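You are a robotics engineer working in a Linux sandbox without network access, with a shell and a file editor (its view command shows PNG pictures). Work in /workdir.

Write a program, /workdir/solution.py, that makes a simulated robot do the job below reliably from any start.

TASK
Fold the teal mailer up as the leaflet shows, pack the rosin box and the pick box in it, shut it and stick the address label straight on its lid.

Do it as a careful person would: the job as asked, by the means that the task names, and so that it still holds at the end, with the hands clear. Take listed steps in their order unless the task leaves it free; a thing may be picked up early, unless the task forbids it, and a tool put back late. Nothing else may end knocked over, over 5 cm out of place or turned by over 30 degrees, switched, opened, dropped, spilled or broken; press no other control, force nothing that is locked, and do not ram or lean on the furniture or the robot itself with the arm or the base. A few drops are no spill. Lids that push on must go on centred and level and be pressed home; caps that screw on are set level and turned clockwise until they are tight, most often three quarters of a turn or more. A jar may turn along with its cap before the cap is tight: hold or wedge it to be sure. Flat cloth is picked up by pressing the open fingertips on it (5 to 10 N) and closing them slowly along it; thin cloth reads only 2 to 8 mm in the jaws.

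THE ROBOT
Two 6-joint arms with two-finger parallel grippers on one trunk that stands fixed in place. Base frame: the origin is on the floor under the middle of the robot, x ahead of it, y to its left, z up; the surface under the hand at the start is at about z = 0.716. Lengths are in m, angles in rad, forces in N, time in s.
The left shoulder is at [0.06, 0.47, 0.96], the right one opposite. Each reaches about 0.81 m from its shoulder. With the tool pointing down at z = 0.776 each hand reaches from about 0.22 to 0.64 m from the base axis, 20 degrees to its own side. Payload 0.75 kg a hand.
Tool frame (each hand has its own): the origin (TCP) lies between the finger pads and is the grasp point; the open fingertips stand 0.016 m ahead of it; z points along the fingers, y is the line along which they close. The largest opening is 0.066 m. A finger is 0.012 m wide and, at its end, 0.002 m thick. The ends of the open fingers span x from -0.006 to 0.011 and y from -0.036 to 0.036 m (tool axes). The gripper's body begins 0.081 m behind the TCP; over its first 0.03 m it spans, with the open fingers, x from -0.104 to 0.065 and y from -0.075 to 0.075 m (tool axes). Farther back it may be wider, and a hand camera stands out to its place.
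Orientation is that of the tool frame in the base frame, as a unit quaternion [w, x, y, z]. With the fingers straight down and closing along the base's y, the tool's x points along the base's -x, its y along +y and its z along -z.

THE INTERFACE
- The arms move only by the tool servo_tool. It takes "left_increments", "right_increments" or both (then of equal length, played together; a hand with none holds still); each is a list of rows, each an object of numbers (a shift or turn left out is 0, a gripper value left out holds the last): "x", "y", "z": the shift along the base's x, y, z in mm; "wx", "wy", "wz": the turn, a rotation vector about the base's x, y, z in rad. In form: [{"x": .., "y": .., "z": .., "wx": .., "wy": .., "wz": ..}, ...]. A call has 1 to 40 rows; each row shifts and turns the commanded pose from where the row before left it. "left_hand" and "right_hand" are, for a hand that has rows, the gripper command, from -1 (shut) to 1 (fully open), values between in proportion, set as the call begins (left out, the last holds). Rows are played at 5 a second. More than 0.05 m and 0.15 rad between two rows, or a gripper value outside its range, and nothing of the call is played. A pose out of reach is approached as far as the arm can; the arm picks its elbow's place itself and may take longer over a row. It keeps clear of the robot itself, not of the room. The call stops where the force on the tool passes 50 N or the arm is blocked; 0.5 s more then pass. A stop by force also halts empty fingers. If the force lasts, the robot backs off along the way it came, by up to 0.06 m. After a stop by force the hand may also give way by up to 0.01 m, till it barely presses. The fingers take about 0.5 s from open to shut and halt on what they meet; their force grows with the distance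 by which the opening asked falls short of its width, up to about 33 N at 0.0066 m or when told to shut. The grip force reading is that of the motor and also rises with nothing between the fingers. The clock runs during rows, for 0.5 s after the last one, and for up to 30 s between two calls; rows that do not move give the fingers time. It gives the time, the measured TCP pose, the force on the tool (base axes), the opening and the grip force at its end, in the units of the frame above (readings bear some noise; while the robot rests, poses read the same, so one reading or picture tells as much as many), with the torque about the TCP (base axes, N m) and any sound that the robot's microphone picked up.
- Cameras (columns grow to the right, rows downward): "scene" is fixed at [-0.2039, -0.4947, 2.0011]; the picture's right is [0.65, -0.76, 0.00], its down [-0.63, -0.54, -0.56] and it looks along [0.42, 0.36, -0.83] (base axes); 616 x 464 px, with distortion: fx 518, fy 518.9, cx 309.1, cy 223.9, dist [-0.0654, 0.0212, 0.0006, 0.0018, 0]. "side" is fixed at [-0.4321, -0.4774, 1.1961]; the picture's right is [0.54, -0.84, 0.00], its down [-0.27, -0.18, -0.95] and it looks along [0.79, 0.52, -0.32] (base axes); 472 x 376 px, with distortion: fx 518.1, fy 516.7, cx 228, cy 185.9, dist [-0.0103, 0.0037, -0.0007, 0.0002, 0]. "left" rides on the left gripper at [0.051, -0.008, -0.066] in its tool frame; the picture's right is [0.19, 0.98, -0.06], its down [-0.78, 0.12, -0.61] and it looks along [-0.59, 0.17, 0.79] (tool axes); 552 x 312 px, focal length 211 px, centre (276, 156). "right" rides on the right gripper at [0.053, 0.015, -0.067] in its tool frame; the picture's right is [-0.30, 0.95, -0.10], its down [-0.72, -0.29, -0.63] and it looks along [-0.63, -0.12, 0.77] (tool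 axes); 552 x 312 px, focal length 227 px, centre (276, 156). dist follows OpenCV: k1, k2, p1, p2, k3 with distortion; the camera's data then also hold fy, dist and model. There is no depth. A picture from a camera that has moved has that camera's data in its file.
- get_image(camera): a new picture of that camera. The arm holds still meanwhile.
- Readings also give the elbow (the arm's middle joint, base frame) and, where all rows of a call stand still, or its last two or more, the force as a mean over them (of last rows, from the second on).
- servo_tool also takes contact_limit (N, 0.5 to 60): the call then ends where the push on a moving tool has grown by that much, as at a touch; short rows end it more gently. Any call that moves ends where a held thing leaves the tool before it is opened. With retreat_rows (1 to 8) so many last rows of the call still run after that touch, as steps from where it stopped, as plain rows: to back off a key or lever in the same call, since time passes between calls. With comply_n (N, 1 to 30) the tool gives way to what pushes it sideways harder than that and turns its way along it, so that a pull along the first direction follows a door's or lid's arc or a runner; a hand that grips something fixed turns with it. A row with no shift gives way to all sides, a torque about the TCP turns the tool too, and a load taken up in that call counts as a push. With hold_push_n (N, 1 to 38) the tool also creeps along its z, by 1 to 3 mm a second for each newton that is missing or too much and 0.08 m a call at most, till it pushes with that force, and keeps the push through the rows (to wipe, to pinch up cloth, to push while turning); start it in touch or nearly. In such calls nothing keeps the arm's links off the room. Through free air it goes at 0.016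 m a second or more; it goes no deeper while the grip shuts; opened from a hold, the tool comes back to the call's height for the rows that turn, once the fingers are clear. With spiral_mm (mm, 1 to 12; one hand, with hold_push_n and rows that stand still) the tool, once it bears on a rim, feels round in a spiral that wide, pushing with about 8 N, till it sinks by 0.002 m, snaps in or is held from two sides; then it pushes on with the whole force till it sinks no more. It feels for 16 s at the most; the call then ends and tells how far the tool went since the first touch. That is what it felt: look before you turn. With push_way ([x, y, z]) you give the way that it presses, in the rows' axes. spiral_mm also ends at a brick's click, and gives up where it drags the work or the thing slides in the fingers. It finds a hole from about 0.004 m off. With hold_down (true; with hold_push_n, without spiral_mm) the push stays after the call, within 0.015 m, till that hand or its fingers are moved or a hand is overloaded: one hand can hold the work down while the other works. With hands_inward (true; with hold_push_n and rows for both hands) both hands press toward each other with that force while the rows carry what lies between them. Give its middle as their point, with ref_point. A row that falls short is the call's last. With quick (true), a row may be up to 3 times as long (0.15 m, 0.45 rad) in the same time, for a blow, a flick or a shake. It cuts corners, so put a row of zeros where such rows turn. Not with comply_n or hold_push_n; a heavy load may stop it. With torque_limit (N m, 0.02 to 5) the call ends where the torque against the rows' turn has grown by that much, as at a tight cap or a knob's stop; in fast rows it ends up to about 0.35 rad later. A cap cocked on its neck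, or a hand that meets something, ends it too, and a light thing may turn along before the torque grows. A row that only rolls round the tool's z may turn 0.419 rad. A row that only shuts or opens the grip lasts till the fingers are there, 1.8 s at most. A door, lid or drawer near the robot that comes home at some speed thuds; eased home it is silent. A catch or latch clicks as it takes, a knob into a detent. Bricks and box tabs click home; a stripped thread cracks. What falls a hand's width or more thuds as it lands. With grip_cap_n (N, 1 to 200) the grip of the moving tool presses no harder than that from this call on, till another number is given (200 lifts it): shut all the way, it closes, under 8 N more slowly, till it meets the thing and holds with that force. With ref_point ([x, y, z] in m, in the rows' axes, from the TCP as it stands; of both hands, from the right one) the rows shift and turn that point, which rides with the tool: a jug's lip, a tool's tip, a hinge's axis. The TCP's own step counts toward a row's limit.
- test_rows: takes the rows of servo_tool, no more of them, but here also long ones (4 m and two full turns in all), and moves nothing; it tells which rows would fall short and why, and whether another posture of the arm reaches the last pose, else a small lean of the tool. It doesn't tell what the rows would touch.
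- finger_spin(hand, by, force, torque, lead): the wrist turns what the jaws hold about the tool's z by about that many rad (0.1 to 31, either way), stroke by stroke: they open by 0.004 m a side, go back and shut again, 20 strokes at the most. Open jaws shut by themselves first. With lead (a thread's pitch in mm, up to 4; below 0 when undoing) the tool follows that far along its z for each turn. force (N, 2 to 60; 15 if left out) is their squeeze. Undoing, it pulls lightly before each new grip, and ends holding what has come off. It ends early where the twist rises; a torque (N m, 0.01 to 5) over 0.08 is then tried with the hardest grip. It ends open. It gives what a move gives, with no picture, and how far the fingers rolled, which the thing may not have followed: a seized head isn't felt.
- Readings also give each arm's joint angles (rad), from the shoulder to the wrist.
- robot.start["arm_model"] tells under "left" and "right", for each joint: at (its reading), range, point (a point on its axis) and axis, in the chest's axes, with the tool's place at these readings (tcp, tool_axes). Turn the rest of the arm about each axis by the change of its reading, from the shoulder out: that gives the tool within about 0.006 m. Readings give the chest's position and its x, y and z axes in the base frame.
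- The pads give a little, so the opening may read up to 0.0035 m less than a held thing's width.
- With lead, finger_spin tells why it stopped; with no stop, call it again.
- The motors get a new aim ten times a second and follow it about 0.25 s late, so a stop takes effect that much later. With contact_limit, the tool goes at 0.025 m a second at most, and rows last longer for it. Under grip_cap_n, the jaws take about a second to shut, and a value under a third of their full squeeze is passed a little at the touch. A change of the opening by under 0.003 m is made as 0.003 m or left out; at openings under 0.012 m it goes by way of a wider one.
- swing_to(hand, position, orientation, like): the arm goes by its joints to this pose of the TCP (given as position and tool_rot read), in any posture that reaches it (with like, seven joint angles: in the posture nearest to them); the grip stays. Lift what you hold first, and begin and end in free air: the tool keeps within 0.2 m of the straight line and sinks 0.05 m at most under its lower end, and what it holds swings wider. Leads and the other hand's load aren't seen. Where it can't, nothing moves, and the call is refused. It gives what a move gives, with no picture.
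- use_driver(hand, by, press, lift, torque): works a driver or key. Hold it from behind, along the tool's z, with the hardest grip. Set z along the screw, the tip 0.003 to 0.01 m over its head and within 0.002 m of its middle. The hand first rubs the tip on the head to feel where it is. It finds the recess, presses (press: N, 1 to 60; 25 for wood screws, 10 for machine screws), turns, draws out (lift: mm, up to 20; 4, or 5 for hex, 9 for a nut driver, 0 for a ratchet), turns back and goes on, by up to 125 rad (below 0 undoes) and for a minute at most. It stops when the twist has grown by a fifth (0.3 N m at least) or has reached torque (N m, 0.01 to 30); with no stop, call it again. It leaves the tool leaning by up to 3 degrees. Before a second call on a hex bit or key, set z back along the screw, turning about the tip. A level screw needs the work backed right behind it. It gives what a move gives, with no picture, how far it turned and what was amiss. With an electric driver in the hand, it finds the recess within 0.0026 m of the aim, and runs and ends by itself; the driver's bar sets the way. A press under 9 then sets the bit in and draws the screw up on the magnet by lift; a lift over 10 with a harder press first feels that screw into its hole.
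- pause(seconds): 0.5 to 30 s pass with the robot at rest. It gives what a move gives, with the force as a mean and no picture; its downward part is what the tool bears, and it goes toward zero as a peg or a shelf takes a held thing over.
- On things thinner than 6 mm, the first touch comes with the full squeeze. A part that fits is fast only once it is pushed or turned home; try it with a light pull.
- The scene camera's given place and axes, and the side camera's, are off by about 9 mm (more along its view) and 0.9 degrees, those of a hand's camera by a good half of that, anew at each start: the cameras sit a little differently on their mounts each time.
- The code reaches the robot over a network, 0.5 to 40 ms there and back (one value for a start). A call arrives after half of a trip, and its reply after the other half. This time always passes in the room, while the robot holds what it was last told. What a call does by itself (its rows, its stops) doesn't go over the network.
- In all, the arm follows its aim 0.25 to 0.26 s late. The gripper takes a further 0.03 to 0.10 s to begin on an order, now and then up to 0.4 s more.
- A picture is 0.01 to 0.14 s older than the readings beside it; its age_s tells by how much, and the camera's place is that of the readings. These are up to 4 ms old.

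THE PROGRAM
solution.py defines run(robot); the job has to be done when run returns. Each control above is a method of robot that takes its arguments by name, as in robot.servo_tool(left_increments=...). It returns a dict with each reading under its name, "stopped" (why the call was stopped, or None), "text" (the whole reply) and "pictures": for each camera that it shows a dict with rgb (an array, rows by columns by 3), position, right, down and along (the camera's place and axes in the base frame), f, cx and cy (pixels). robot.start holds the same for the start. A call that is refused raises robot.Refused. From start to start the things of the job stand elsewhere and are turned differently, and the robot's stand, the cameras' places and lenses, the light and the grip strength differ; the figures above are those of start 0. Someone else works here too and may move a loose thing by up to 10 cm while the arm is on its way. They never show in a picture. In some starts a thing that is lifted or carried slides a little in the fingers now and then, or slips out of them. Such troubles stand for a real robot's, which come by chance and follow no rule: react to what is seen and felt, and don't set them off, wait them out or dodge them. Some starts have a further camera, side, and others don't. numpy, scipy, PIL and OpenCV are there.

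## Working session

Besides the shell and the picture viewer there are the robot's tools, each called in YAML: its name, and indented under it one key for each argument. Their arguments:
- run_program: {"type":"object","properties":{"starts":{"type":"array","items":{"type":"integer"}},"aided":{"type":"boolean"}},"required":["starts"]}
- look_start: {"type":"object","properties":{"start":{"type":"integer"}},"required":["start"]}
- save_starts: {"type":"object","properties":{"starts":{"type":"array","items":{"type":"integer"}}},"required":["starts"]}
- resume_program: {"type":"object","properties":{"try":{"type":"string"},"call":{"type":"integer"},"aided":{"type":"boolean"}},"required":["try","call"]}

Start 0 reads:
t: 0.0
left_position: [0.3453, 0.077, 1.0276]
left_tool_rot: [-0.005, 0.0, 1.0, 0.007]
left_contact_force: [-0.1, 0.5, -1.4]
left_moment: [-0.01, 0.0, -0.03]
left_width: 0.066
left_finger_force: 0.0
left_joint angles: [0.942, 0.475, 0.0, 1.002, 0.002, 1.681, 0.941]
left_elbow: [0.1718, 0.3159, 1.1999]
right_position: [0.3819, -0.1705, 0.986]
right_tool_rot: [-0.004, -0.001, 1.0, -0.004]
right_contact_force: [-0.6, 0.0, -1.0]
right_moment: [0.01, -0.02, -0.02]
right_width: 0.066
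right_finger_force: 0.2
right_joint angles: [0.749, 0.298, 0.0, 1.417, 0.0, 1.438, 0.747]
right_elbow: [0.1661, -0.3711, 1.2289]
chest position: [-0.0, -0.0001, 0.9602]
chest axes: [[1.0, 0.0, 0.0], [0.0, 1.0, 0.0], [0.0, 0.0, 1.0]]
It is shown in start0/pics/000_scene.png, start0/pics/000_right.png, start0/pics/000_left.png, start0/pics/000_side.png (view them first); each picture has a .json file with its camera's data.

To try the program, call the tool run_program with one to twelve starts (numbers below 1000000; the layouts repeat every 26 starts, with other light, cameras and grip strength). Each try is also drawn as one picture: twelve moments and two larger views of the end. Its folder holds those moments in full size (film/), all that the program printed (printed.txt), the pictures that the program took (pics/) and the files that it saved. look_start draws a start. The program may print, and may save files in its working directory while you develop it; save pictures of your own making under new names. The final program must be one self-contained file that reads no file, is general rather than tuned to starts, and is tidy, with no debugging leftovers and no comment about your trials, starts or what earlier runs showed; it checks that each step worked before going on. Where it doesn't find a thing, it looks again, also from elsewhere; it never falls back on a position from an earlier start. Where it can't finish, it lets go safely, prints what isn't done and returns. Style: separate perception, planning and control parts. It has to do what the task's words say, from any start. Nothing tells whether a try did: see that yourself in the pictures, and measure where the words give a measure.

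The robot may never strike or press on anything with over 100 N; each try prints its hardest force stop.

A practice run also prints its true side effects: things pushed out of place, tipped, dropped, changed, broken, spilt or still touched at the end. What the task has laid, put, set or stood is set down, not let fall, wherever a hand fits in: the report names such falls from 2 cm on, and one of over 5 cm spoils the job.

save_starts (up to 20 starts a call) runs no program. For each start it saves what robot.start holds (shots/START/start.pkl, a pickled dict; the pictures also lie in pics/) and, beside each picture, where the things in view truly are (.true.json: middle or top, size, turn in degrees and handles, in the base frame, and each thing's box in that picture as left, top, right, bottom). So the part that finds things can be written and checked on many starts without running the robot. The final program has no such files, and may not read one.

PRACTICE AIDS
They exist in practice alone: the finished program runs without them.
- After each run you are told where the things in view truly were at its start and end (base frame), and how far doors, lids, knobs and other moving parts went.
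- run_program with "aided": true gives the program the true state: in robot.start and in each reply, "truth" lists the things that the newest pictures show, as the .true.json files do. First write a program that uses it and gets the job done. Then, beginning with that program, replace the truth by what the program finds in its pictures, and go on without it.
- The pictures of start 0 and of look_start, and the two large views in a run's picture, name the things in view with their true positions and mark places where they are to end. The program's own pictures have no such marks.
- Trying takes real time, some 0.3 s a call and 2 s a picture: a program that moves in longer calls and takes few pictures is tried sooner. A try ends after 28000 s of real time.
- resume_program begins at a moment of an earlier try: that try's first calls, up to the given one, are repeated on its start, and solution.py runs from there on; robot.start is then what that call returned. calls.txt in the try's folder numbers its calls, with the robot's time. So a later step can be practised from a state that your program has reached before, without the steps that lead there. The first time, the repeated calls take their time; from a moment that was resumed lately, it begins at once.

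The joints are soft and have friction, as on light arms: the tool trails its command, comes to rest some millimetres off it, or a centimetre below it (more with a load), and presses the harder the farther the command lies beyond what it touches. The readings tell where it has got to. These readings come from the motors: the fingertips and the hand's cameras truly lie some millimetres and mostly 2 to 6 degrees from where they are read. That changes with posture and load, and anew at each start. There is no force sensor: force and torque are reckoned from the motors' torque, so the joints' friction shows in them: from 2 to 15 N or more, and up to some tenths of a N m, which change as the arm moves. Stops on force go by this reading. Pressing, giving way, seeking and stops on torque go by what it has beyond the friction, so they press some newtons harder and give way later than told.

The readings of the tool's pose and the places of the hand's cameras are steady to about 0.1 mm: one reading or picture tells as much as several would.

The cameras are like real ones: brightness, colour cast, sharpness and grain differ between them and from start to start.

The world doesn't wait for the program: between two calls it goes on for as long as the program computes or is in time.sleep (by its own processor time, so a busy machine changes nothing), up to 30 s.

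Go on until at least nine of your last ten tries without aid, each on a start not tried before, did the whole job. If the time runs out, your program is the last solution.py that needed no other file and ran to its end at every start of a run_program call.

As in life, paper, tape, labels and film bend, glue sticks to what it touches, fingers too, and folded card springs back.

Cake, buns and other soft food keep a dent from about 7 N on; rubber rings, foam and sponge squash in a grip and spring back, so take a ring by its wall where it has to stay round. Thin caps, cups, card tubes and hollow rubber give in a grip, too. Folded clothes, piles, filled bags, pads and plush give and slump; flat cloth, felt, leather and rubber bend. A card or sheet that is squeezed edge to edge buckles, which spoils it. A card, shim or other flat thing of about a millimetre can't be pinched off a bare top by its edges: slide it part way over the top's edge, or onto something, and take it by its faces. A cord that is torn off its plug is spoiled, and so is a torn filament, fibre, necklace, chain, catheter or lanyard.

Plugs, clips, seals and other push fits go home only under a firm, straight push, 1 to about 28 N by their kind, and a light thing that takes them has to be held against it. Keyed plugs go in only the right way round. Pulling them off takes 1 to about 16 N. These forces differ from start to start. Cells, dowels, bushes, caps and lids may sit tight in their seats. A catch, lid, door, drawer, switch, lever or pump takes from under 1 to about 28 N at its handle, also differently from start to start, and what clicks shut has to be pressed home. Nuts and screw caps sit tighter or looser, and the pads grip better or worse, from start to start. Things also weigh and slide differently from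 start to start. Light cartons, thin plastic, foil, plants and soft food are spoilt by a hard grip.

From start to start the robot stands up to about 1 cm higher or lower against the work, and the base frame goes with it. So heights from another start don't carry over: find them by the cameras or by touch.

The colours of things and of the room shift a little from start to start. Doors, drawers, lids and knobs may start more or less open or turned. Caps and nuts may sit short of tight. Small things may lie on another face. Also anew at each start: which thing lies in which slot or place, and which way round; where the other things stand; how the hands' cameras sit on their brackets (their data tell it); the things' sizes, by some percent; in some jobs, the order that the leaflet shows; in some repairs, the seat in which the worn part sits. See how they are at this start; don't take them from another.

```bash
cd /workdir; ls -laR . | head -50; cat start0/pics/*.json; nproc; free -g; python3 -V
```

```text
.:
total 16
drwxr-xr-x  4 agent agent 4096 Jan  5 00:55 .
drwxr-xr-x 22 root  root  4096 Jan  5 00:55 ..
drwxr-xr-x  2 agent agent 4096 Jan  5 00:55 pics
drwxr-xr-x  3 agent agent 4096 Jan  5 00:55 start0

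./pics:
total 8
drwxr-xr-x 2 agent agent 4096 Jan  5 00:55 .
drwxr-xr-x 4 agent agent 4096 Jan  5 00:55 ..

./start0:
total 12
drwxr-xr-x 3 agent agent 4096 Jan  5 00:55 .
drwxr-xr-x 4 agent agent 4096 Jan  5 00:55 ..
drwxr-xr-x 2 agent agent 4096 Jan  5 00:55 pics

./start0/pics:
total 1148
drwxr-xr-x 2 agent agent   4096 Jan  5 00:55 .
drwxr-xr-x 3 agent agent   4096 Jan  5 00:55 ..
-rw-r--r-- 1 agent agent    196 Jan  1  1970 000_left.json
-rw-r--r-- 1 agent agent 258182 Jan  1  1970 000_left.png
-rw-r--r-- 1 agent agent    200 Jan  1  1970 000_right.json
-rw-r--r-- 1 agent agent 244679 Jan  1  1970 000_right.png
-rw-r--r-- 1 agent agent    277 Jan  1  1970 000_scene.json
-rw-r--r-- 1 agent agent 371246 Jan  1  1970 000_scene.png
-rw-r--r-- 1 agent agent    279 Jan  1  1970 000_side.json
-rw-r--r-- 1 agent agent 269052 Jan  1  1970 000_side.png
{"position": [0.2956, 0.067, 1.0945], "right": [-0.1937, 0.978, 0.0779], "down": [0.7881, 0.1079, 0.6061], "along": [0.5843, 0.1787, -0.7916], "f": 211.3, "cx": 276.0, "cy": 156.0, "age_s": 0.041}{"position": [0.3297, -0.1557, 1.0523], "right": [0.2978, 0.9507, 0.0862], "down": [0.7235, -0.2837, 0.6293], "along": [0.6228, -0.1251, -0.7724], "f": 226.6, "cx": 276.0, "cy": 156.0, "age_s": 0.021}{"position": [-0.2039, -0.4947, 2.0011], "right": [0.6522, -0.758, 0.0], "down": [-0.6285, -0.5407, -0.5591], "along": [0.4238, 0.3647, -0.8291], "f": 518.0, "cx": 309.1, "cy": 223.9, "fy": 518.9, "dist": [-0.0654, 0.0212, 0.0006, 0.0018, 0], "model": "radial", "age_s": 0.103}{"position": [-0.4321, -0.4774, 1.1961], "right": [0.5447, -0.8386, 0.0], "down": [-0.2723, -0.1769, -0.9458], "along": [0.7932, 0.5152, -0.3247], "f": 518.1, "cx": 228.0, "cy": 185.9, "fy": 516.7, "dist": [-0.0103, 0.0037, -0.0007, 0.0002, 0], "model": "radial", "age_s":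 0.088}2
               total        used        free      shared  buff/cache   available
Mem:               3           0           3           0           0           3
Swap:              0           0           0
Python 3.13.15
```

View /workdir/start0/pics/000_scene.png

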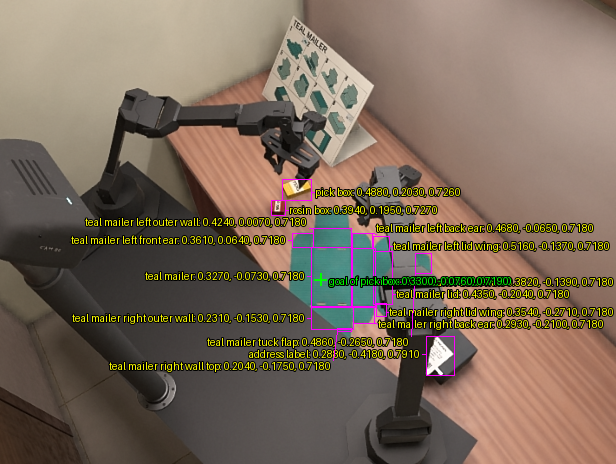

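View /workdir/start0/pics/000_right.png

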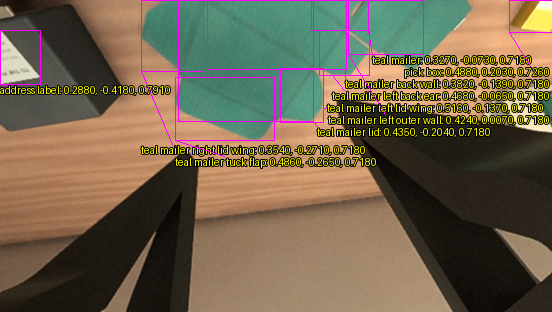

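View /workdir/start0/pics/000_left.png

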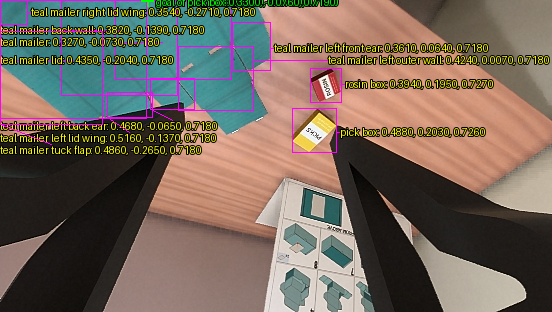

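View /workdir/start0/pics/000_side.png

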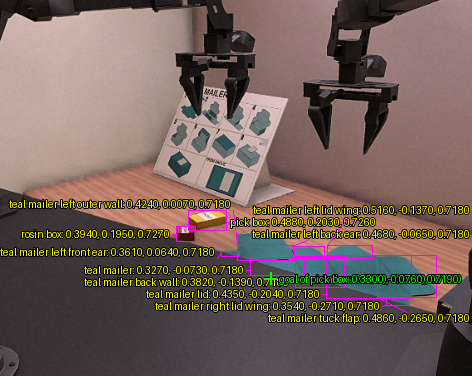

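save_starts:
  starts: [0,1,2,3,4,5,6,7,8,9,10,11,12,13,14,15,16,17,18,19]

```text
shots/0: start.pkl, pics/000_scene.true.json, pics/000_right.true.json, pics/000_left.true.json, pics/000_side.true.json
shots/1: start.pkl, pics/000_scene.true.json, pics/000_right.true.json, pics/000_left.true.json, pics/000_side.true.json
shots/2: start.pkl, pics/000_scene.true.json, pics/000_right.true.json, pics/000_left.true.json, pics/000_side.true.json
shots/3: start.pkl, pics/000_scene.true.json, pics/000_right.true.json, pics/000_left.true.json, pics/000_side.true.json
shots/4: start.pkl, pics/000_scene.true.json, pics/000_right.true.json, pics/000_left.true.json, pics/000_side.true.json
shots/5: start.pkl, pics/000_scene.true.json, pics/000_right.true.json, pics/000_left.true.json, pics/000_side.true.json
shots/6: start.pkl, pics/000_scene.true.json, pics/000_right.true.json, pics/000_left.true.json, pics/000_side.true.json
shots/7: start.pkl, pics/000_scene.true.json, pics/000_right.true.json, pics/000_left.true.json, pics/000_side.true.json
shots/8: start.pkl, pics/000_scene.true.json, pics/000_right.true.json, pics/000_left.true.json, pics/000_side.true.json
shots/9: start.pkl, pics/000_scene.true.json, pics/000_right.true.json, pics/000_left.true.json, pics/000_side.true.json
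shots/10: start.pkl, pics/000_scene.true.json, pics/000_right.true.json, pics/000_left.true.json, pics/000_side.true.json
shots/11: start.pkl, pics/000_scene.true.json, pics/000_right.true.json, pics/000_left.true.json, pics/000_side.true.json
shots/12: start.pkl, pics/000_scene.true.json, pics/000_right.true.json, pics/000_left.true.json, pics/000_side.true.json
shots/13: start.pkl, pics/000_scene.true.json, pics/000_right.true.json, pics/000_left.true.json, pics/000_side.true.json
shots/14: start.pkl, pics/000_scene.true.json, pics/000_right.true.json, pics/000_left.true.json, pics/000_side.true.json
shots/15: start.pkl, pics/000_scene.true.json, pics/000_right.true.json, pics/000_left.true.json, pics/000_side.true.json
shots/16: start.pkl, pics/000_scene.true.json, pics/000_right.true.json, pics/000_left.true.json, pics/000_side.true.json
shots/17: start.pkl, pics/000_scene.true.json, pics/000_right.true.json, pics/000_left.true.json, pics/000_side.true.json
shots/18: start.pkl, pics/000_scene.true.json, pics/000_right.true.json, pics/000_left.true.json, pics/000_side.true.json
shots/19: start.pkl, pics/000_scene.true.json, pics/000_right.true.json, pics/000_left.true.json, pics/000_side.true.json
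```

```bash
cd /workdir; ls -R shots | head -40; cat shots/0/pics/*scene*.true.json; pip list 2>/dev/null
```

```text
shots:
0
1
10
11
12
13
14
15
16
17
18
19
2
3
4
5
6
7
8
9

shots/0:
pics
start.pkl

shots/0/pics:
000_left.json
000_left.png
000_left.true.json
000_right.json
000_right.png
000_right.true.json
000_scene.json
000_scene.png
000_scene.true.json
000_side.json
000_side.png
000_side.true.json

{"time_s": 0.0, "things": [{"name": "teal mailer", "centre": [0.327, -0.073, 0.718], "size": [0.186, 0.108, 0.003], "yaw": -140.0, "tilt": 0, "foot_top_z": [0.716, 0.719], "box": [311, 247, 352, 307]}, {"name": "rosin box", "centre": [0.394, 0.195, 0.727], "size": [0.039, 0.039, 0.021], "yaw": -141.0, "tilt": 0, "foot_top_z": [0.716, 0.738], "box": [271, 200, 285, 215]}, {"name": "teal mailer inside", "top": [0.33, -0.076, 0.719], "size": [0.142, 0.081], "yaw": -140.0}, {"name": "pick box", "centre": [0.488, 0.203, 0.726], "size": [0.047, 0.078, 0.02], "yaw": -116.0, "tilt": 0, "foot_top_z": [0.716, 0.736], "box": [282, 179, 311, 200]}, {"name": "address label", "centre": [0.288, -0.418, 0.791], "size": [0.06, 0.085, 0.0], "yaw": -102.0, "tilt": 0, "foot_top_z": [0.791, 0.792], "box": [426, 336, 454, 375]}, {"name": "teal mailer back wall", "centre": [0.382, -0.139, 0.718], "moves": "turns", "axis": [-0.77, -0.64, 0.0], "pivot": [0.362, -0.115, 0.718], "now": -0.0, "shut_open": [90.0, 0.0], "box": [351, 248, 375, 307]}, {"name": "teal mailer lid", "centre": [0.435, -0.204, 0.718], "moves": "turns", "axis": [-0.77, -0.64, 0.0], "pivot": [0.402, -0.163, 0.718], "now": -0.0, "shut_open": [90.0, 0.0], "box": [373, 251, 392, 304]}, {"name": "teal mailer right back ear", "centre": [0.293, -0.21, 0.718], "handles": [[0.277, -0.219, 0.718]], "moves": "turns", "axis": [-0.64, 0.77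, 0.0], "pivot": [0.313, -0.197, 0.718], "now": 0.0, "shut_open": [90.0, 0.0], "box": [353, 306, 374, 323]}, {"name": "teal mailer right lid wing", "centre": [0.354, -0.271, 0.718], "handles": [[0.343, -0.293, 0.718]], "moves": "turns", "axis": [-0.64, 0.77, 0.0], "pivot": [0.371, -0.255, 0.718], "now": 0.0, "shut_open": [90.0, 0.0], "box": [376, 303, 386, 316]}, {"name": "teal mailer left back ear", "centre": [0.468, -0.065, 0.718], "handles": [[0.48, -0.051, 0.718]], "moves": "turns", "axis": [0.64, -0.77, 0.0], "pivot": [0.451, -0.082, 0.718], "now": 0.0, "shut_open": [90.0, 0.0], "box": [352, 233, 372, 248]}, {"name": "teal mailer left lid wing", "centre": [0.516, -0.137, 0.718], "handles": [[0.541, -0.13, 0.718]], "moves": "turns", "axis": [0.64, -0.77, 0.0], "pivot": [0.497, -0.15, 0.718], "now": 0.0, "shut_open": [90.0, 0.0], "box": [373, 236, 389, 251]}, {"name": "teal mailer tuck flap", "centre": [0.486, -0.265, 0.718], "handles": [[0.499, -0.281, 0.718]], "moves": "turns", "axis": [-0.77, -0.64, 0.0], "pivot": [0.468, -0.244, 0.718], "now": -0.0, "shut_open": [90.0, 0.0], "box": [415, 253, 431, 273]}, {"name": "teal mailer right outer wall", "centre": [0.231, -0.153, 0.718], "moves": "turns", "axis": [-0.64, 0.77, 0.0], "pivot": [0.255, -0.132, 0.718], "now": -0.0, "shut_open": [90.0, 0.0], "box": [311, 306, 353, 329]}, {"name": "teal mailer left front ear", "centre": [0.361, 0.064, 0.718], "handles": [[0.378, 0.073, 0.718]], "moves": "turns", "axis": [0.64, -0.77, 0.0], "pivot": [0.342, 0.051, 0.718], "now": -0.0, "shut_open": [90.0, 0.0], "box": [292, 233, 313, 247]}, {"name": "teal mailer right wall top", "centre": [0.204, -0.175, 0.718], "moves": "turns", "axis": [-0.64, 0.77, 0.0], "pivot": [0.207, -0.172, 0.718], "now": 0.0, "shut_open": [90.0, 0.0], "box":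 [337, 328, 351, 331]}, {"name": "teal mailer left outer wall", "centre": [0.424, 0.007, 0.718], "moves": "turns", "axis": [0.64, -0.77, 0.0], "pivot": [0.399, -0.014, 0.718], "now": -0.0, "shut_open": [90.0, 0.0], "box": [313, 228, 351, 247]}]}
```

save_starts:
  starts: [20,21,22,23,24,25,26,27,28,29,30,31]

```text
shots/20: start.pkl, pics/000_scene.true.json, pics/000_right.true.json, pics/000_left.true.json, pics/000_side.true.json
shots/21: start.pkl, pics/000_scene.true.json, pics/000_right.true.json, pics/000_left.true.json, pics/000_side.true.json
shots/22: start.pkl, pics/000_scene.true.json, pics/000_right.true.json, pics/000_left.true.json, pics/000_side.true.json
shots/23: start.pkl, pics/000_scene.true.json, pics/000_right.true.json, pics/000_left.true.json, pics/000_side.true.json
shots/24: start.pkl, pics/000_scene.true.json, pics/000_right.true.json, pics/000_left.true.json, pics/000_side.true.json
shots/25: start.pkl, pics/000_scene.true.json, pics/000_right.true.json, pics/000_left.true.json, pics/000_side.true.json
shots/26: start.pkl, pics/000_scene.true.json, pics/000_right.true.json, pics/000_left.true.json, pics/000_side.true.json
shots/27: start.pkl, pics/000_scene.true.json, pics/000_right.true.json, pics/000_left.true.json, pics/000_side.true.json
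shots/28: start.pkl, pics/000_scene.true.json, pics/000_right.true.json, pics/000_left.true.json, pics/000_side.true.json
shots/29: start.pkl, pics/000_scene.true.json, pics/000_right.true.json, pics/000_left.true.json, pics/000_side.true.json
shots/30: start.pkl, pics/000_scene.true.json, pics/000_right.true.json, pics/000_left.true.json, pics/000_side.true.json
shots/31: start.pkl, pics/000_scene.true.json, pics/000_right.true.json, pics/000_left.true.json, pics/000_side.true.json
```

```bash
cd /workdir; cat > /tmp/a.py <<'E'
import pickle, json, glob, numpy as np
d=pickle.load(open('shots/0/start.pkl','rb'))
for k,v in d.items():
    if k=='pictures':
        for c,p in v.items(): print(c,{a:(b.shape if a=='rgb' else b) for a,b in p.items()})
    else: print(k,v)
T={}
for f in glob.glob('shots/0/pics/*.true.json'):
    for t in json.load(open(f))['things']: T[t['name']]=t
for t in T.values(): print(t)
E
python3 /tmp/a.py; python3 -c "import cv2,scipy,numpy;print(cv2.__version__,scipy.__version__,numpy.__version__)"; python3 -c "import mujoco"; python3 -c "import matplotlib"; which gcc g++ cc; df -h /workdir
```

```text
stopped None
text t: 0.0
left_position: [0.3453, 0.077, 1.0276]
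left_tool_rot: [-0.005, 0.0, 1.0, 0.007]
left_contact_force: [-0.1, 0.5, -1.4]
left_moment: [-0.01, 0.0, -0.03]
left_width: 0.066
left_finger_force: 0.0
left_joint angles: [0.942, 0.475, 0.0, 1.002, 0.002, 1.681, 0.941]
left_elbow: [0.1718, 0.3159, 1.1999]
right_position: [0.3819, -0.1705, 0.986]
right_tool_rot: [-0.004, -0.001, 1.0, -0.004]
right_contact_force: [-0.6, 0.0, -1.0]
right_moment: [0.01, -0.02, -0.02]
right_width: 0.066
right_finger_force: 0.2
right_joint angles: [0.749, 0.298, 0.0, 1.417, 0.0, 1.438, 0.747]
right_elbow: [0.1661, -0.3711, 1.2289]
chest position: [-0.0, -0.0001, 0.9602]
chest axes: [[1.0, 0.0, 0.0], [0.0, 1.0, 0.0], [0.0, 0.0, 1.0]]
t 0.0
left_position [0.3453, 0.077, 1.0276]
left_tool_rot [-0.005, 0.0, 1.0, 0.007]
left_contact_force [-0.1, 0.5, -1.4]
left_moment [-0.01, 0.0, -0.03]
left_width 0.066
left_finger_force 0.0
left_joint angles [0.942, 0.475, 0.0, 1.002, 0.002, 1.681, 0.941]
left_elbow [0.1718, 0.3159, 1.1999]
right_position [0.3819, -0.1705, 0.986]
right_tool_rot [-0.004, -0.001, 1.0, -0.004]
right_contact_force [-0.6, 0.0, -1.0]
right_moment [0.01, -0.02, -0.02]
right_width 0.066
right_finger_force 0.2
right_joint angles [0.749, 0.298, 0.0, 1.417, 0.0, 1.438, 0.747]
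right_elbow [0.1661, -0.3711, 1.2289]
chest position [-0.0, -0.0001, 0.9602]
chest axes [[1.0, 0.0, 0.0], [0.0, 1.0, 0.0], [0.0, 0.0, 1.0]]
scene {'position': array([-0.2039, -0.4947,  2.0011]), 'right': array([ 0.6522, -0.758 ,  0.    ]), 'down': array([-0.6285, -0.5407, -0.5591]), 'along': array([ 0.4238,  0.3647, -0.8291]), 'f': 518.0, 'cx': 309.1, 'cy': 223.9, 'fy': 518.9, 'dist': array([-0.0654,  0.0212,  0.0006,  0.0018,  0.    ]), 'model': 'radial', 'age_s': 0.103, 'rgb': (464, 616, 3)}
right {'position': array([ 0.3297, -0.1557,  1.0523]), 'right': array([0.2978, 0.9507, 0.0862]), 'down': array([ 0.7235, -0.2837,  0.6293]), 'along': array([ 0.6228, -0.1251, -0.7724]), 'f': 226.6, 'cx': 276.0, 'cy': 156.0, 'age_s': 0.021, 'rgb': (312, 552, 3)}
left {'position': array([0.2956, 0.067 , 1.0945]), 'right': array([-0.1937,  0.978 ,  0.0779]), 'down': array([0.7881, 0.1079, 0.6061]), 'along': array([ 0.5843,  0.1787, -0.7916]), 'f': 211.3, 'cx': 276.0, 'cy': 156.0, 'age_s': 0.041, 'rgb': (312, 552, 3)}
side {'position': array([-0.4321, -0.4774,  1.1961]), 'right': array([ 0.5447, -0.8386,  0.    ]), 'down': array([-0.2723, -0.1769, -0.9458]), 'along': array([ 0.7932,  0.5152, -0.3247]), 'f': 518.1, 'cx': 228.0, 'cy': 185.9, 'fy': 516.7, 'dist': array([-0.0103,  0.0037, -0.0007,  0.0002,  0.    ]), 'model': 'radial', 'age_s': 0.088, 'rgb': (376, 472, 3)}
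arm_model {'left': {'at': [0.94178, 0.47525, 0.0, 1.00269, 0.00157, 1.68128, 0.94161], 'range': [[-3.05433, 3.05433], [-1.81514, 1.22173], [0.0, 0.0], [0.03491, 3.10669], [-3.05433, 3.05433], [-1.8326, 2.19911], [-3.05433, 3.05433]], 'point': [[0.06, 0.47, -0.048], [0.06, 0.47, 0.0], [0.06, 0.47, 0.0], [0.1719, 0.3162, 0.2395], [0.2891, 0.1552, 0.2581], [0.3477, 0.0747, 0.2674], [0.3464, 0.0761, 0.1626]], 'axis': [[0.0, 0.0, -1.0], [0.8086, 0.5884, 0.0], [0.0, 0.0, 0.0], [0.8086, 0.5884, 0.0], [-0.5858, 0.8051, -0.0928], [0.8087, 0.5883, -0.0016], [0.0116, -0.0133, 0.9998]], 'slides': [False, False, False, False, False, False, False], 'tcp': [0.3454, 0.0773, 0.0677], 'tool_axes': [[-0.9999, -0.0005, 0.0108], [-0.0004, 0.9999, 0.0133], [-0.0108, 0.0133, -0.9999]]}, 'right': {'at': [0.74962, 0.29828, 0.0, 1.41791, -0.00035, 1.43798, 0.74752], 'range': [[-3.05433, 3.05433], [-1.81514, 1.22173], [0.0, 0.0], [0.03491, 3.10669], [-3.05433, 3.05433], [-1.8326, 2.19911], [-3.05433, 3.05433]], 'point': [[0.06, -0.47, -0.0481], [0.06, -0.47, 0.0], [0.06, -0.47, 0.0], [0.1662, -0.3711, 0.2692], [0.3111, -0.2363, 0.2403], [0.3835, -0.1689, 0.2258], [0.3825, -0.1698, 0.121]], 'axis': [[0.0, 0.0, 1.0], [-0.6814, 0.732, 0.0], [0.0, 0.0, 0.0], [-0.6814, 0.732, 0.0], [0.7242, 0.6742, -0.1449], [-0.6814, 0.7319, -0.0003], [-0.0091, -0.0089, -0.9999]], 'slides': [False, False, False, False, False, False, False], 'tcp': [0.3817, -0.1707, 0.026], 'tool_axes': [[-1.0, -0.0013, 0.0083], [-0.0014, 1.0, -0.0088], [-0.0083, -0.0089, -0.9999]]}}
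{'name': 'teal mailer', 'centre': [0.327, -0.073, 0.718], 'size': [0.186, 0.108, 0.003], 'yaw': -140.0, 'tilt': 0, 'foot_top_z': [0.716, 0.719], 'box': [115, 0, 231, 79]}
{'name': 'rosin box', 'centre': [0.394, 0.195, 0.727], 'size': [0.039, 0.039, 0.021], 'yaw': -141.0, 'tilt': 0, 'foot_top_z': [0.716, 0.738], 'box': [310, 68, 341, 102]}
{'name': 'teal mailer inside', 'top': [0.33, -0.076, 0.719], 'size': [0.142, 0.081], 'yaw': -140.0}
{'name': 'pick box', 'centre': [0.488, 0.203, 0.726], 'size': [0.047, 0.078, 0.02], 'yaw': -116.0, 'tilt': 0, 'foot_top_z': [0.716, 0.736], 'box': [292, 108, 336, 152]}
{'name': 'address label', 'centre': [0.288, -0.418, 0.791], 'size': [0.06, 0.085, 0.0], 'yaw': -102.0, 'tilt': 0, 'foot_top_z': [0.791, 0.792]}
{'name': 'teal mailer back wall', 'centre': [0.382, -0.139, 0.718], 'moves': 'turns', 'axis': [-0.77, -0.64, 0.0], 'pivot': [0.362, -0.115, 0.718], 'now': -0.0, 'shut_open': [90.0, 0.0], 'box': [61, 0, 177, 95]}
{'name': 'teal mailer lid', 'centre': [0.435, -0.204, 0.718], 'moves': 'turns', 'axis': [-0.77, -0.64, 0.0], 'pivot': [0.402, -0.163, 0.718], 'now': -0.0, 'shut_open': [90.0, 0.0], 'box': [0, 0, 146, 118]}
{'name': 'teal mailer right back ear', 'centre': [0.293, -0.21, 0.718], 'handles': [[0.277, -0.219, 0.718]], 'moves': 'turns', 'axis': [-0.64, 0.77, 0.0], 'pivot': [0.313, -0.197, 0.718], 'now': 0.0, 'shut_open': [90.0, 0.0]}
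{'name': 'teal mailer right lid wing', 'centre': [0.354, -0.271, 0.718], 'handles': [[0.343, -0.293, 0.718]], 'moves': 'turns', 'axis': [-0.64, 0.77, 0.0], 'pivot': [0.371, -0.255, 0.718], 'now': 0.0, 'shut_open': [90.0, 0.0], 'box': [0, 0, 27, 24]}
{'name': 'teal mailer left back ear', 'centre': [0.468, -0.065, 0.718], 'handles': [[0.48, -0.051, 0.718]], 'moves': 'turns', 'axis': [0.64, -0.77, 0.0], 'pivot': [0.451, -0.082, 0.718], 'now': 0.0, 'shut_open': [90.0, 0.0], 'box': [150, 78, 194, 109]}
{'name': 'teal mailer left lid wing', 'centre': [0.516, -0.137, 0.718], 'handles': [[0.541, -0.13, 0.718]], 'moves': 'turns', 'axis': [0.64, -0.77, 0.0], 'pivot': [0.497, -0.15, 0.718], 'now': 0.0, 'shut_open': [90.0, 0.0], 'box': [107, 92, 152, 117]}
{'name': 'teal mailer tuck flap', 'centre': [0.486, -0.265, 0.718], 'handles': [[0.499, -0.281, 0.718]], 'moves': 'turns', 'axis': [-0.77, -0.64, 0.0], 'pivot': [0.468, -0.244, 0.718], 'now': -0.0, 'shut_open': [90.0, 0.0], 'box': [0, 31, 102, 124]}
{'name': 'teal mailer right outer wall', 'centre': [0.231, -0.153, 0.718], 'moves': 'turns', 'axis': [-0.64, 0.77, 0.0], 'pivot': [0.255, -0.132, 0.718], 'now': -0.0, 'shut_open': [90.0, 0.0]}
{'name': 'teal mailer left front ear', 'centre': [0.361, 0.064, 0.718], 'handles': [[0.378, 0.073, 0.718]], 'moves': 'turns', 'axis': [0.64, -0.77, 0.0], 'pivot': [0.342, 0.051, 0.718], 'now': -0.0, 'shut_open': [90.0, 0.0], 'box': [232, 22, 270, 70]}
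{'name': 'teal mailer right wall top', 'centre': [0.204, -0.175, 0.718], 'moves': 'turns', 'axis': [-0.64, 0.77, 0.0], 'pivot': [0.207, -0.172, 0.718], 'now': 0.0, 'shut_open': [90.0, 0.0]}
{'name': 'teal mailer left outer wall', 'centre': [0.424, 0.007, 0.718], 'moves': 'turns', 'axis': [0.64, -0.77, 0.0], 'pivot': [0.399, -0.014, 0.718], 'now': -0.0, 'shut_open': [90.0, 0.0], 'box': [178, 46, 253, 110]}
4.12.0 1.16.1 2.3.5
Filesystem      Size  Used Avail Use% Mounted on
/dev/vda        252G  1.5G   80G   2% /Traceback (most recent call last):
  File "<string>", line 1, in <module>
    import matplotlib
ModuleNotFoundError: No module named 'matplotlib'
which: no gcc in (/usr/local/sbin:/usr/local/bin:/usr/sbin:/usr/bin:/sbin:/bin)
which: no g++ in (/usr/local/sbin:/usr/local/bin:/usr/sbin:/usr/bin:/sbin:/bin)
which: no cc in (/usr/local/sbin:/usr/local/bin:/usr/sbin:/usr/bin:/sbin:/bin)
```

```bash
cd /workdir; mkdir -p dev v; cat > dev/starts.py <<'E'
import pickle, json, glob, numpy as np, cv2
ims=[]
for s in range(32):
    d=pickle.load(open(f'shots/{s}/start.pkl','rb'))
    T={}
    for f in glob.glob(f'shots/{s}/pics/*.true.json'):
        for t in json.load(open(f))['things']: T[t['name']]=t
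    o=f'{s:2d} '
    for n in ['teal mailer','rosin box','pick box','address label']:
        t=T.get(n)
        o+= f"| {t['centre']} {t['size']} {t['yaw']:.0f} " if t else '| -- '
    print(o, 'side' in d['pictures'], [n for n in T if 'mailer' not in n and n not in ['rosin box','pick box','address label']])
    im=d['pictures']['scene']['rgb'][:,:,::-1].copy()
    cv2.putText(im,str(s),(10,30),0,1,(255,255,255),2)
    ims.append(cv2.resize(im,(616,464)))
for k in range(3):
    g=ims[k*9:k*9+9]
    cv2.imwrite(f'v/starts{k}.png',np.vstack([np.hstack(g[i*3:i*3+3]) for i in range(3)]))
E
python3 dev/starts.py; python3 -c "import mujoco; print(mujoco.__version__)"
```

```text
 0 | [0.327, -0.073, 0.718] [0.186, 0.108, 0.003] -140 | [0.394, 0.195, 0.727] [0.039, 0.039, 0.021] -141 | [0.488, 0.203, 0.726] [0.047, 0.078, 0.02] -116 | [0.288, -0.418, 0.791] [0.06, 0.085, 0.0] -102  True []
 1 | [0.352, -0.049, 0.725] [0.186, 0.108, 0.003] -79 | [0.333, 0.241, 0.735] [0.042, 0.042, 0.024] -75 | [0.44, 0.221, 0.733] [0.043, 0.071, 0.02] -79 | [0.325, -0.386, 0.798] [0.06, 0.085, 0.0] -107  True []
 2 | [0.346, -0.091, 0.73] [0.186, 0.108, 0.003] -128 | [0.319, 0.278, 0.74] [0.038, 0.038, 0.023] -120 | [0.414, 0.218, 0.738] [0.047, 0.078, 0.019] -131 | [0.234, -0.382, 0.804] [0.06, 0.085, 0.0] -88  True ['label feeder']
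 3 | [0.329, -0.173, 0.724] [0.186, 0.108, 0.003] -88 | [0.344, 0.181, 0.733] [0.04, 0.04, 0.021] -124 | [0.439, 0.17, 0.732] [0.042, 0.071, 0.019] 140 | [0.272, -0.466, 0.798] [0.06, 0.085, 0.0] -111  True []
 4 | [0.334, -0.063, 0.722] [0.186, 0.108, 0.003] -101 | [0.232, 0.219, 0.732] [0.04, 0.04, 0.021] -75 | [0.33, 0.224, 0.731] [0.049, 0.081, 0.021] 91 | [0.354, -0.413, 0.796] [0.06, 0.085, 0.0] -59  True []
 5 | [0.323, -0.123, 0.714] [0.186, 0.108, 0.003] -99 | [0.356, 0.168, 0.724] [0.043, 0.043, 0.022] -96 | [0.46, 0.108, 0.723] [0.049, 0.081, 0.02] -180 | [0.248, -0.436, 0.788] [0.06, 0.085, 0.0] -95  True ['label feeder']
 6 | [0.29, -0.133, 0.719] [0.186, 0.108, 0.003] -85 | [0.231, 0.133, 0.729] [0.043, 0.043, 0.023] -71 | [0.398, 0.095, 0.728] [0.042, 0.071, 0.021] -173 | [0.273, -0.479, 0.793] [0.06, 0.085, 0.0] -59  True ['label feeder']
 7 | [0.283, -0.007, 0.722] [0.186, 0.108, 0.003] -63 | [0.273, 0.249, 0.731] [0.04, 0.04, 0.021] -117 | [0.363, 0.273, 0.731] [0.047, 0.078, 0.02] -54 | [0.373, -0.358, 0.796] [0.06, 0.085, 0.0] -94  True []
 8 | [0.265, -0.049, 0.721] [0.186, 0.108, 0.003] -104 | [0.261, 0.267, 0.731] [0.04, 0.04, 0.023] -84 | [0.373, 0.245, 0.729] [0.042, 0.07, 0.019] -114 | [0.306, -0.379, 0.795] [0.06, 0.085, 0.0] -82  True []
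 9 | [0.273, -0.071, 0.731] [0.186, 0.108, 0.003] -81 | [0.26, 0.251, 0.741] [0.042, 0.042, 0.024] -62 | [0.383, 0.3, 0.739] [0.044, 0.073, 0.019] 56 | [0.334, -0.361, 0.805] [0.06, 0.085, 0.0] -89  True []
10 | [0.298, 0.086, 0.724] [0.186, 0.108, 0.003] -125 | [0.242, 0.283, 0.734] [0.039, 0.039, 0.022] -93 | [0.332, 0.329, 0.734] [0.047, 0.078, 0.022] -100 | [0.336, -0.336, 0.798] [0.06, 0.085, 0.0] -102  True []
11 | [0.294, -0.059, 0.724] [0.186, 0.108, 0.003] -71 | [0.319, 0.177, 0.733] [0.041, 0.041, 0.021] -129 | [0.415, 0.198, 0.733] [0.042, 0.07, 0.02] 173 | [0.317, -0.439, 0.798] [0.06, 0.085, 0.0] -86  True ['label feeder']
12 | [0.293, -0.004, 0.716] [0.186, 0.108, 0.003] -66 | [0.268, 0.266, 0.725] [0.043, 0.043, 0.021] -104 | [0.361, 0.269, 0.724] [0.043, 0.071, 0.02] -63 | [0.381, -0.346, 0.789] [0.06, 0.085, 0.0] -74  True ['label feeder']
13 | [0.331, 0.014, 0.727] [0.186, 0.108, 0.003] -101 | [0.228, 0.272, 0.736] [0.037, 0.037, 0.021] -67 | [0.398, 0.339, 0.735] [0.048, 0.08, 0.019] 32 | [0.462, -0.254, 0.801] [0.06, 0.085, 0.0] -101  True ['label feeder']
14 | [0.314, -0.022, 0.718] [0.186, 0.108, 0.003] -128 | [0.353, 0.271, 0.728] [0.042, 0.042, 0.023] -127 | [0.474, 0.27, 0.726] [0.049, 0.081, 0.02] 116 | [0.277, -0.346, 0.792] [0.06, 0.085, 0.0] -104  True []
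15 | [0.317, 0.053, 0.721] [0.186, 0.108, 0.003] -80 | [0.318, 0.337, 0.731] [0.039, 0.039, 0.023] -92 | [0.402, 0.335, 0.73] [0.047, 0.078, 0.022] -68 | [0.465, -0.295, 0.794] [0.06, 0.085, 0.0] -60  True []
16 | [0.231, -0.013, 0.719] [0.186, 0.108, 0.003] -82 | [0.252, 0.287, 0.73] [0.041, 0.041, 0.024] -102 | [0.386, 0.302, 0.728] [0.042, 0.071, 0.02] -65 | [0.385, -0.311, 0.793] [0.06, 0.085, 0.0] -92  True ['label feeder']
17 | [0.377, -0.029, 0.73] [0.186, 0.108, 0.003] -56 | [0.295, 0.254, 0.74] [0.043, 0.043, 0.022] -51 | [0.448, 0.273, 0.738] [0.045, 0.076, 0.019] -120 | [0.337, -0.305, 0.804] [0.06, 0.085, 0.0] -101  True ['label feeder']
18 | [0.282, 0.036, 0.713] [0.186, 0.108, 0.003] -102 | [0.249, 0.34, 0.723] [0.037, 0.037, 0.023] -72 | [0.372, 0.293, 0.721] [0.042, 0.07, 0.02] 106 | [0.269, -0.323, 0.786] [0.06, 0.085, 0.0] -83  True []
19 | [0.309, 0.104, 0.723] [0.186, 0.108, 0.003] -87 | [0.378, 0.304, 0.732] [0.042, 0.042, 0.021] -77 | [0.477, 0.3, 0.732] [0.043, 0.071, 0.021] -99 | [0.271, -0.239, 0.796] [0.06, 0.085, 0.0] -125  True ['label feeder']
20 | [0.281, -0.003, 0.715] [0.186, 0.108, 0.003] -93 | [0.225, 0.305, 0.725] [0.043, 0.043, 0.024] -90 | [0.394, 0.264, 0.723] [0.045, 0.075, 0.02] 140 | [0.252, -0.345, 0.788] [0.06, 0.085, 0.0] -70  True []
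21 | [0.341, -0.023, 0.723] [0.186, 0.108, 0.003] -113 | [0.285, 0.331, 0.733] [0.042, 0.042, 0.024] -63 | [0.403, 0.319, 0.732] [0.042, 0.071, 0.02] 114 | [0.353, -0.3, 0.797] [0.06, 0.085, 0.0] -114  True []
22 | [0.292, -0.009, 0.714] [0.186, 0.108, 0.003] -71 | [0.306, 0.281, 0.722] [0.04, 0.04, 0.02] -111 | [0.425, 0.253, 0.723] [0.042, 0.071, 0.021] -73 | [0.35, -0.343, 0.787] [0.06, 0.085, 0.0] -78  True []
23 | [0.343, 0.006, 0.727] [0.186, 0.108, 0.003] -114 | [0.415, 0.316, 0.736] [0.041, 0.041, 0.021] -117 | [0.513, 0.281, 0.735] [0.046, 0.077, 0.019] 27 | [0.234, -0.259, 0.801] [0.06, 0.085, 0.0] -119  True []
24 | [0.315, -0.035, 0.729] [0.186, 0.108, 0.003] -116 | [0.33, 0.259, 0.738] [0.04, 0.04, 0.021] -90 | [0.422, 0.28, 0.738] [0.045, 0.075, 0.021] 9 | [0.341, -0.385, 0.802] [0.06, 0.085, 0.0] -74  True []
25 | [0.351, -0.016, 0.716] [0.186, 0.108, 0.003] -36 | [0.267, 0.299, 0.725] [0.042, 0.042, 0.021] -73 | [0.34, 0.33, 0.725] [0.045, 0.075, 0.02] 111 | [0.436, -0.295, 0.79] [0.06, 0.085, 0.0] -82  True ['label feeder']
26 | [0.327, -0.073, 0.718] [0.186, 0.108, 0.003] -140 | [0.395, 0.195, 0.727] [0.039, 0.039, 0.021] -141 | [0.488, 0.203, 0.726] [0.047, 0.078, 0.02] -116 | [0.288, -0.418, 0.791] [0.06, 0.085, 0.0] -102  True []
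27 | [0.352, -0.049, 0.725] [0.186, 0.108, 0.003] -79 | [0.333, 0.241, 0.735] [0.042, 0.042, 0.024] -75 | [0.44, 0.221, 0.733] [0.043, 0.071, 0.02] -79 | [0.325, -0.386, 0.798] [0.06, 0.085, 0.0] -107  True []
28 | [0.346, -0.091, 0.73] [0.186, 0.108, 0.003] -128 | [0.319, 0.278, 0.74] [0.038, 0.038, 0.023] -120 | [0.414, 0.218, 0.738] [0.047, 0.078, 0.019] -131 | [0.234, -0.382, 0.804] [0.06, 0.085, 0.0] -88  True ['label feeder']
29 | [0.329, -0.173, 0.724] [0.186, 0.108, 0.003] -88 | [0.344, 0.181, 0.733] [0.04, 0.04, 0.021] -124 | [0.439, 0.17, 0.732] [0.042, 0.071, 0.019] 140 | [0.272, -0.466, 0.798] [0.06, 0.085, 0.0] -111  True ['label feeder']
30 | [0.334, -0.063, 0.722] [0.186, 0.108, 0.003] -101 | [0.232, 0.219, 0.732] [0.04, 0.04, 0.021] -75 | [0.33, 0.224, 0.731] [0.049, 0.081, 0.021] 91 | [0.354, -0.413, 0.796] [0.06, 0.085, 0.0] -59  True []
31 | [0.323, -0.123, 0.714] [0.186, 0.108, 0.003] -99 | [0.356, 0.168, 0.724] [0.043, 0.043, 0.022] -96 | [0.46, 0.108, 0.723] [0.049, 0.081, 0.02] -180 | [0.248, -0.436, 0.788] [0.06, 0.085, 0.0] -95  True []
3.10.0
```

View /workdir/v/starts0.png

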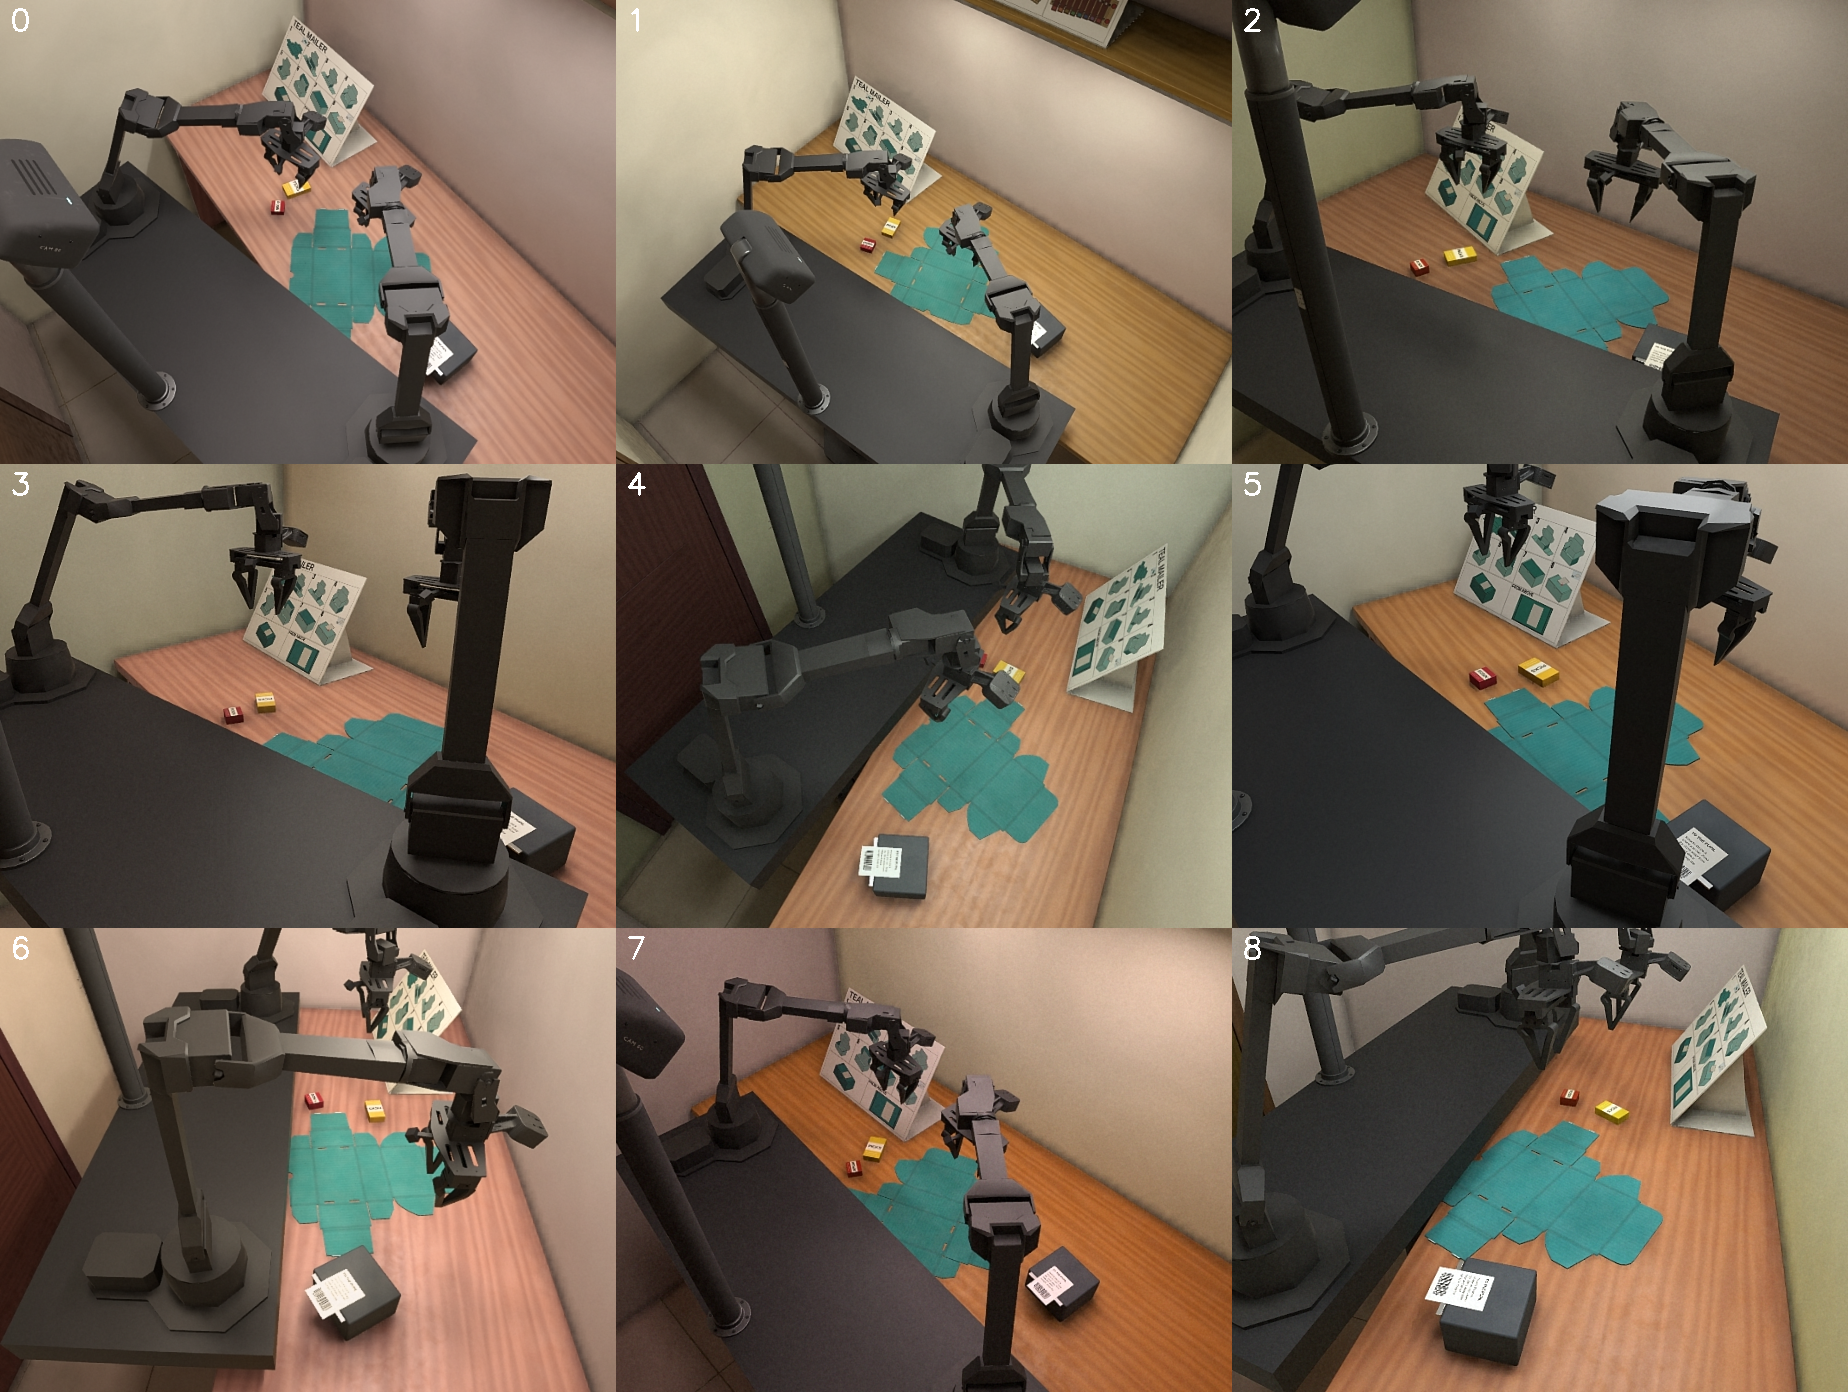

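```bash
cd /workdir; cat > solution.py <<'E'
import numpy as np, json, pickle
from scipy.spatial.transform import Rotation as Rot
def q2R(q): return Rot.from_quat([q[1],q[2],q[3],q[0]]).as_matrix()
DOWN=np.diag([-1.,1,-1])
def Rz(a): return Rot.from_euler('z',a,degrees=True).as_matrix()
def Ry(a): return Rot.from_euler('y',a,degrees=True).as_matrix()
def run(robot):
    s=robot.start
    print([a for a in dir(robot) if not a.startswith('_')])
    cmd={h:(np.array(s[h+'_position']),q2R(s[h+'_tool_rot'])) for h in('left','right')}
    T={}
    def go(h,p,R,**kw):
        p0,R0=cmd[h]; d=np.array(p)-p0; w=Rot.from_matrix(R@R0.T).as_rotvec()
        n=int(max(np.linalg.norm(d)/0.03,np.linalg.norm(w)/0.12))+1
        rows=[dict(zip(['x','y','z','wx','wy','wz'],map(float,list(d*1000/n)+list(w/n))))]*n
        r=robot.servo_tool(**{h+'_increments':rows},**kw)
        cmd[h]=(np.array(p),R)
        print('GO',h,p,'->',r[h+'_position'],np.degrees(Rot.from_matrix(q2R(r[h+'_tool_rot'])@R.T).as_rotvec()).round(1),r['stopped'],r[h+'_contact_force'],list(r['pictures']), r['t'])
        return r
    def pic(c):
        r=robot.get_image(camera=c)
        for t in r.get('truth',{}).get('things',[]) if isinstance(r.get('truth'),dict) else r.get('truth',[]): T[t['name']]=t
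        return r
    r=go('left',[0.36,0.27,1.03],Rz(5)@Ry(-25)@DOWN); print(r['text']); print(r.keys())
    r=pic('left'); print(r['text'][:1500]); print(r.keys())
    go('left',[0.44,0.3,1.02],Rz(5)@Ry(-35)@DOWN); pic('left')
    go('left',[0.44,0.3,0.93],Rz(5)@Ry(-35)@DOWN); pic('left'); pic('scene')
    go('left',[0.35,0.25,1.0],DOWN)
    go('right',[0.35,-0.1,0.98],Ry(20)@DOWN); pic('right')
    go('right',[0.35,-0.1,0.88],Rz(-50)@Ry(10)@DOWN); pic('right')
    go('right',[0.25,-0.4,0.90],DOWN); pic('right'); pic('scene'); pic('side')
    go('right',[0.25,-0.4,0.90],DOWN,right_hand=-1); pic('right')
    for t in T.values(): print(t)
E
```

```text
(no output)
```

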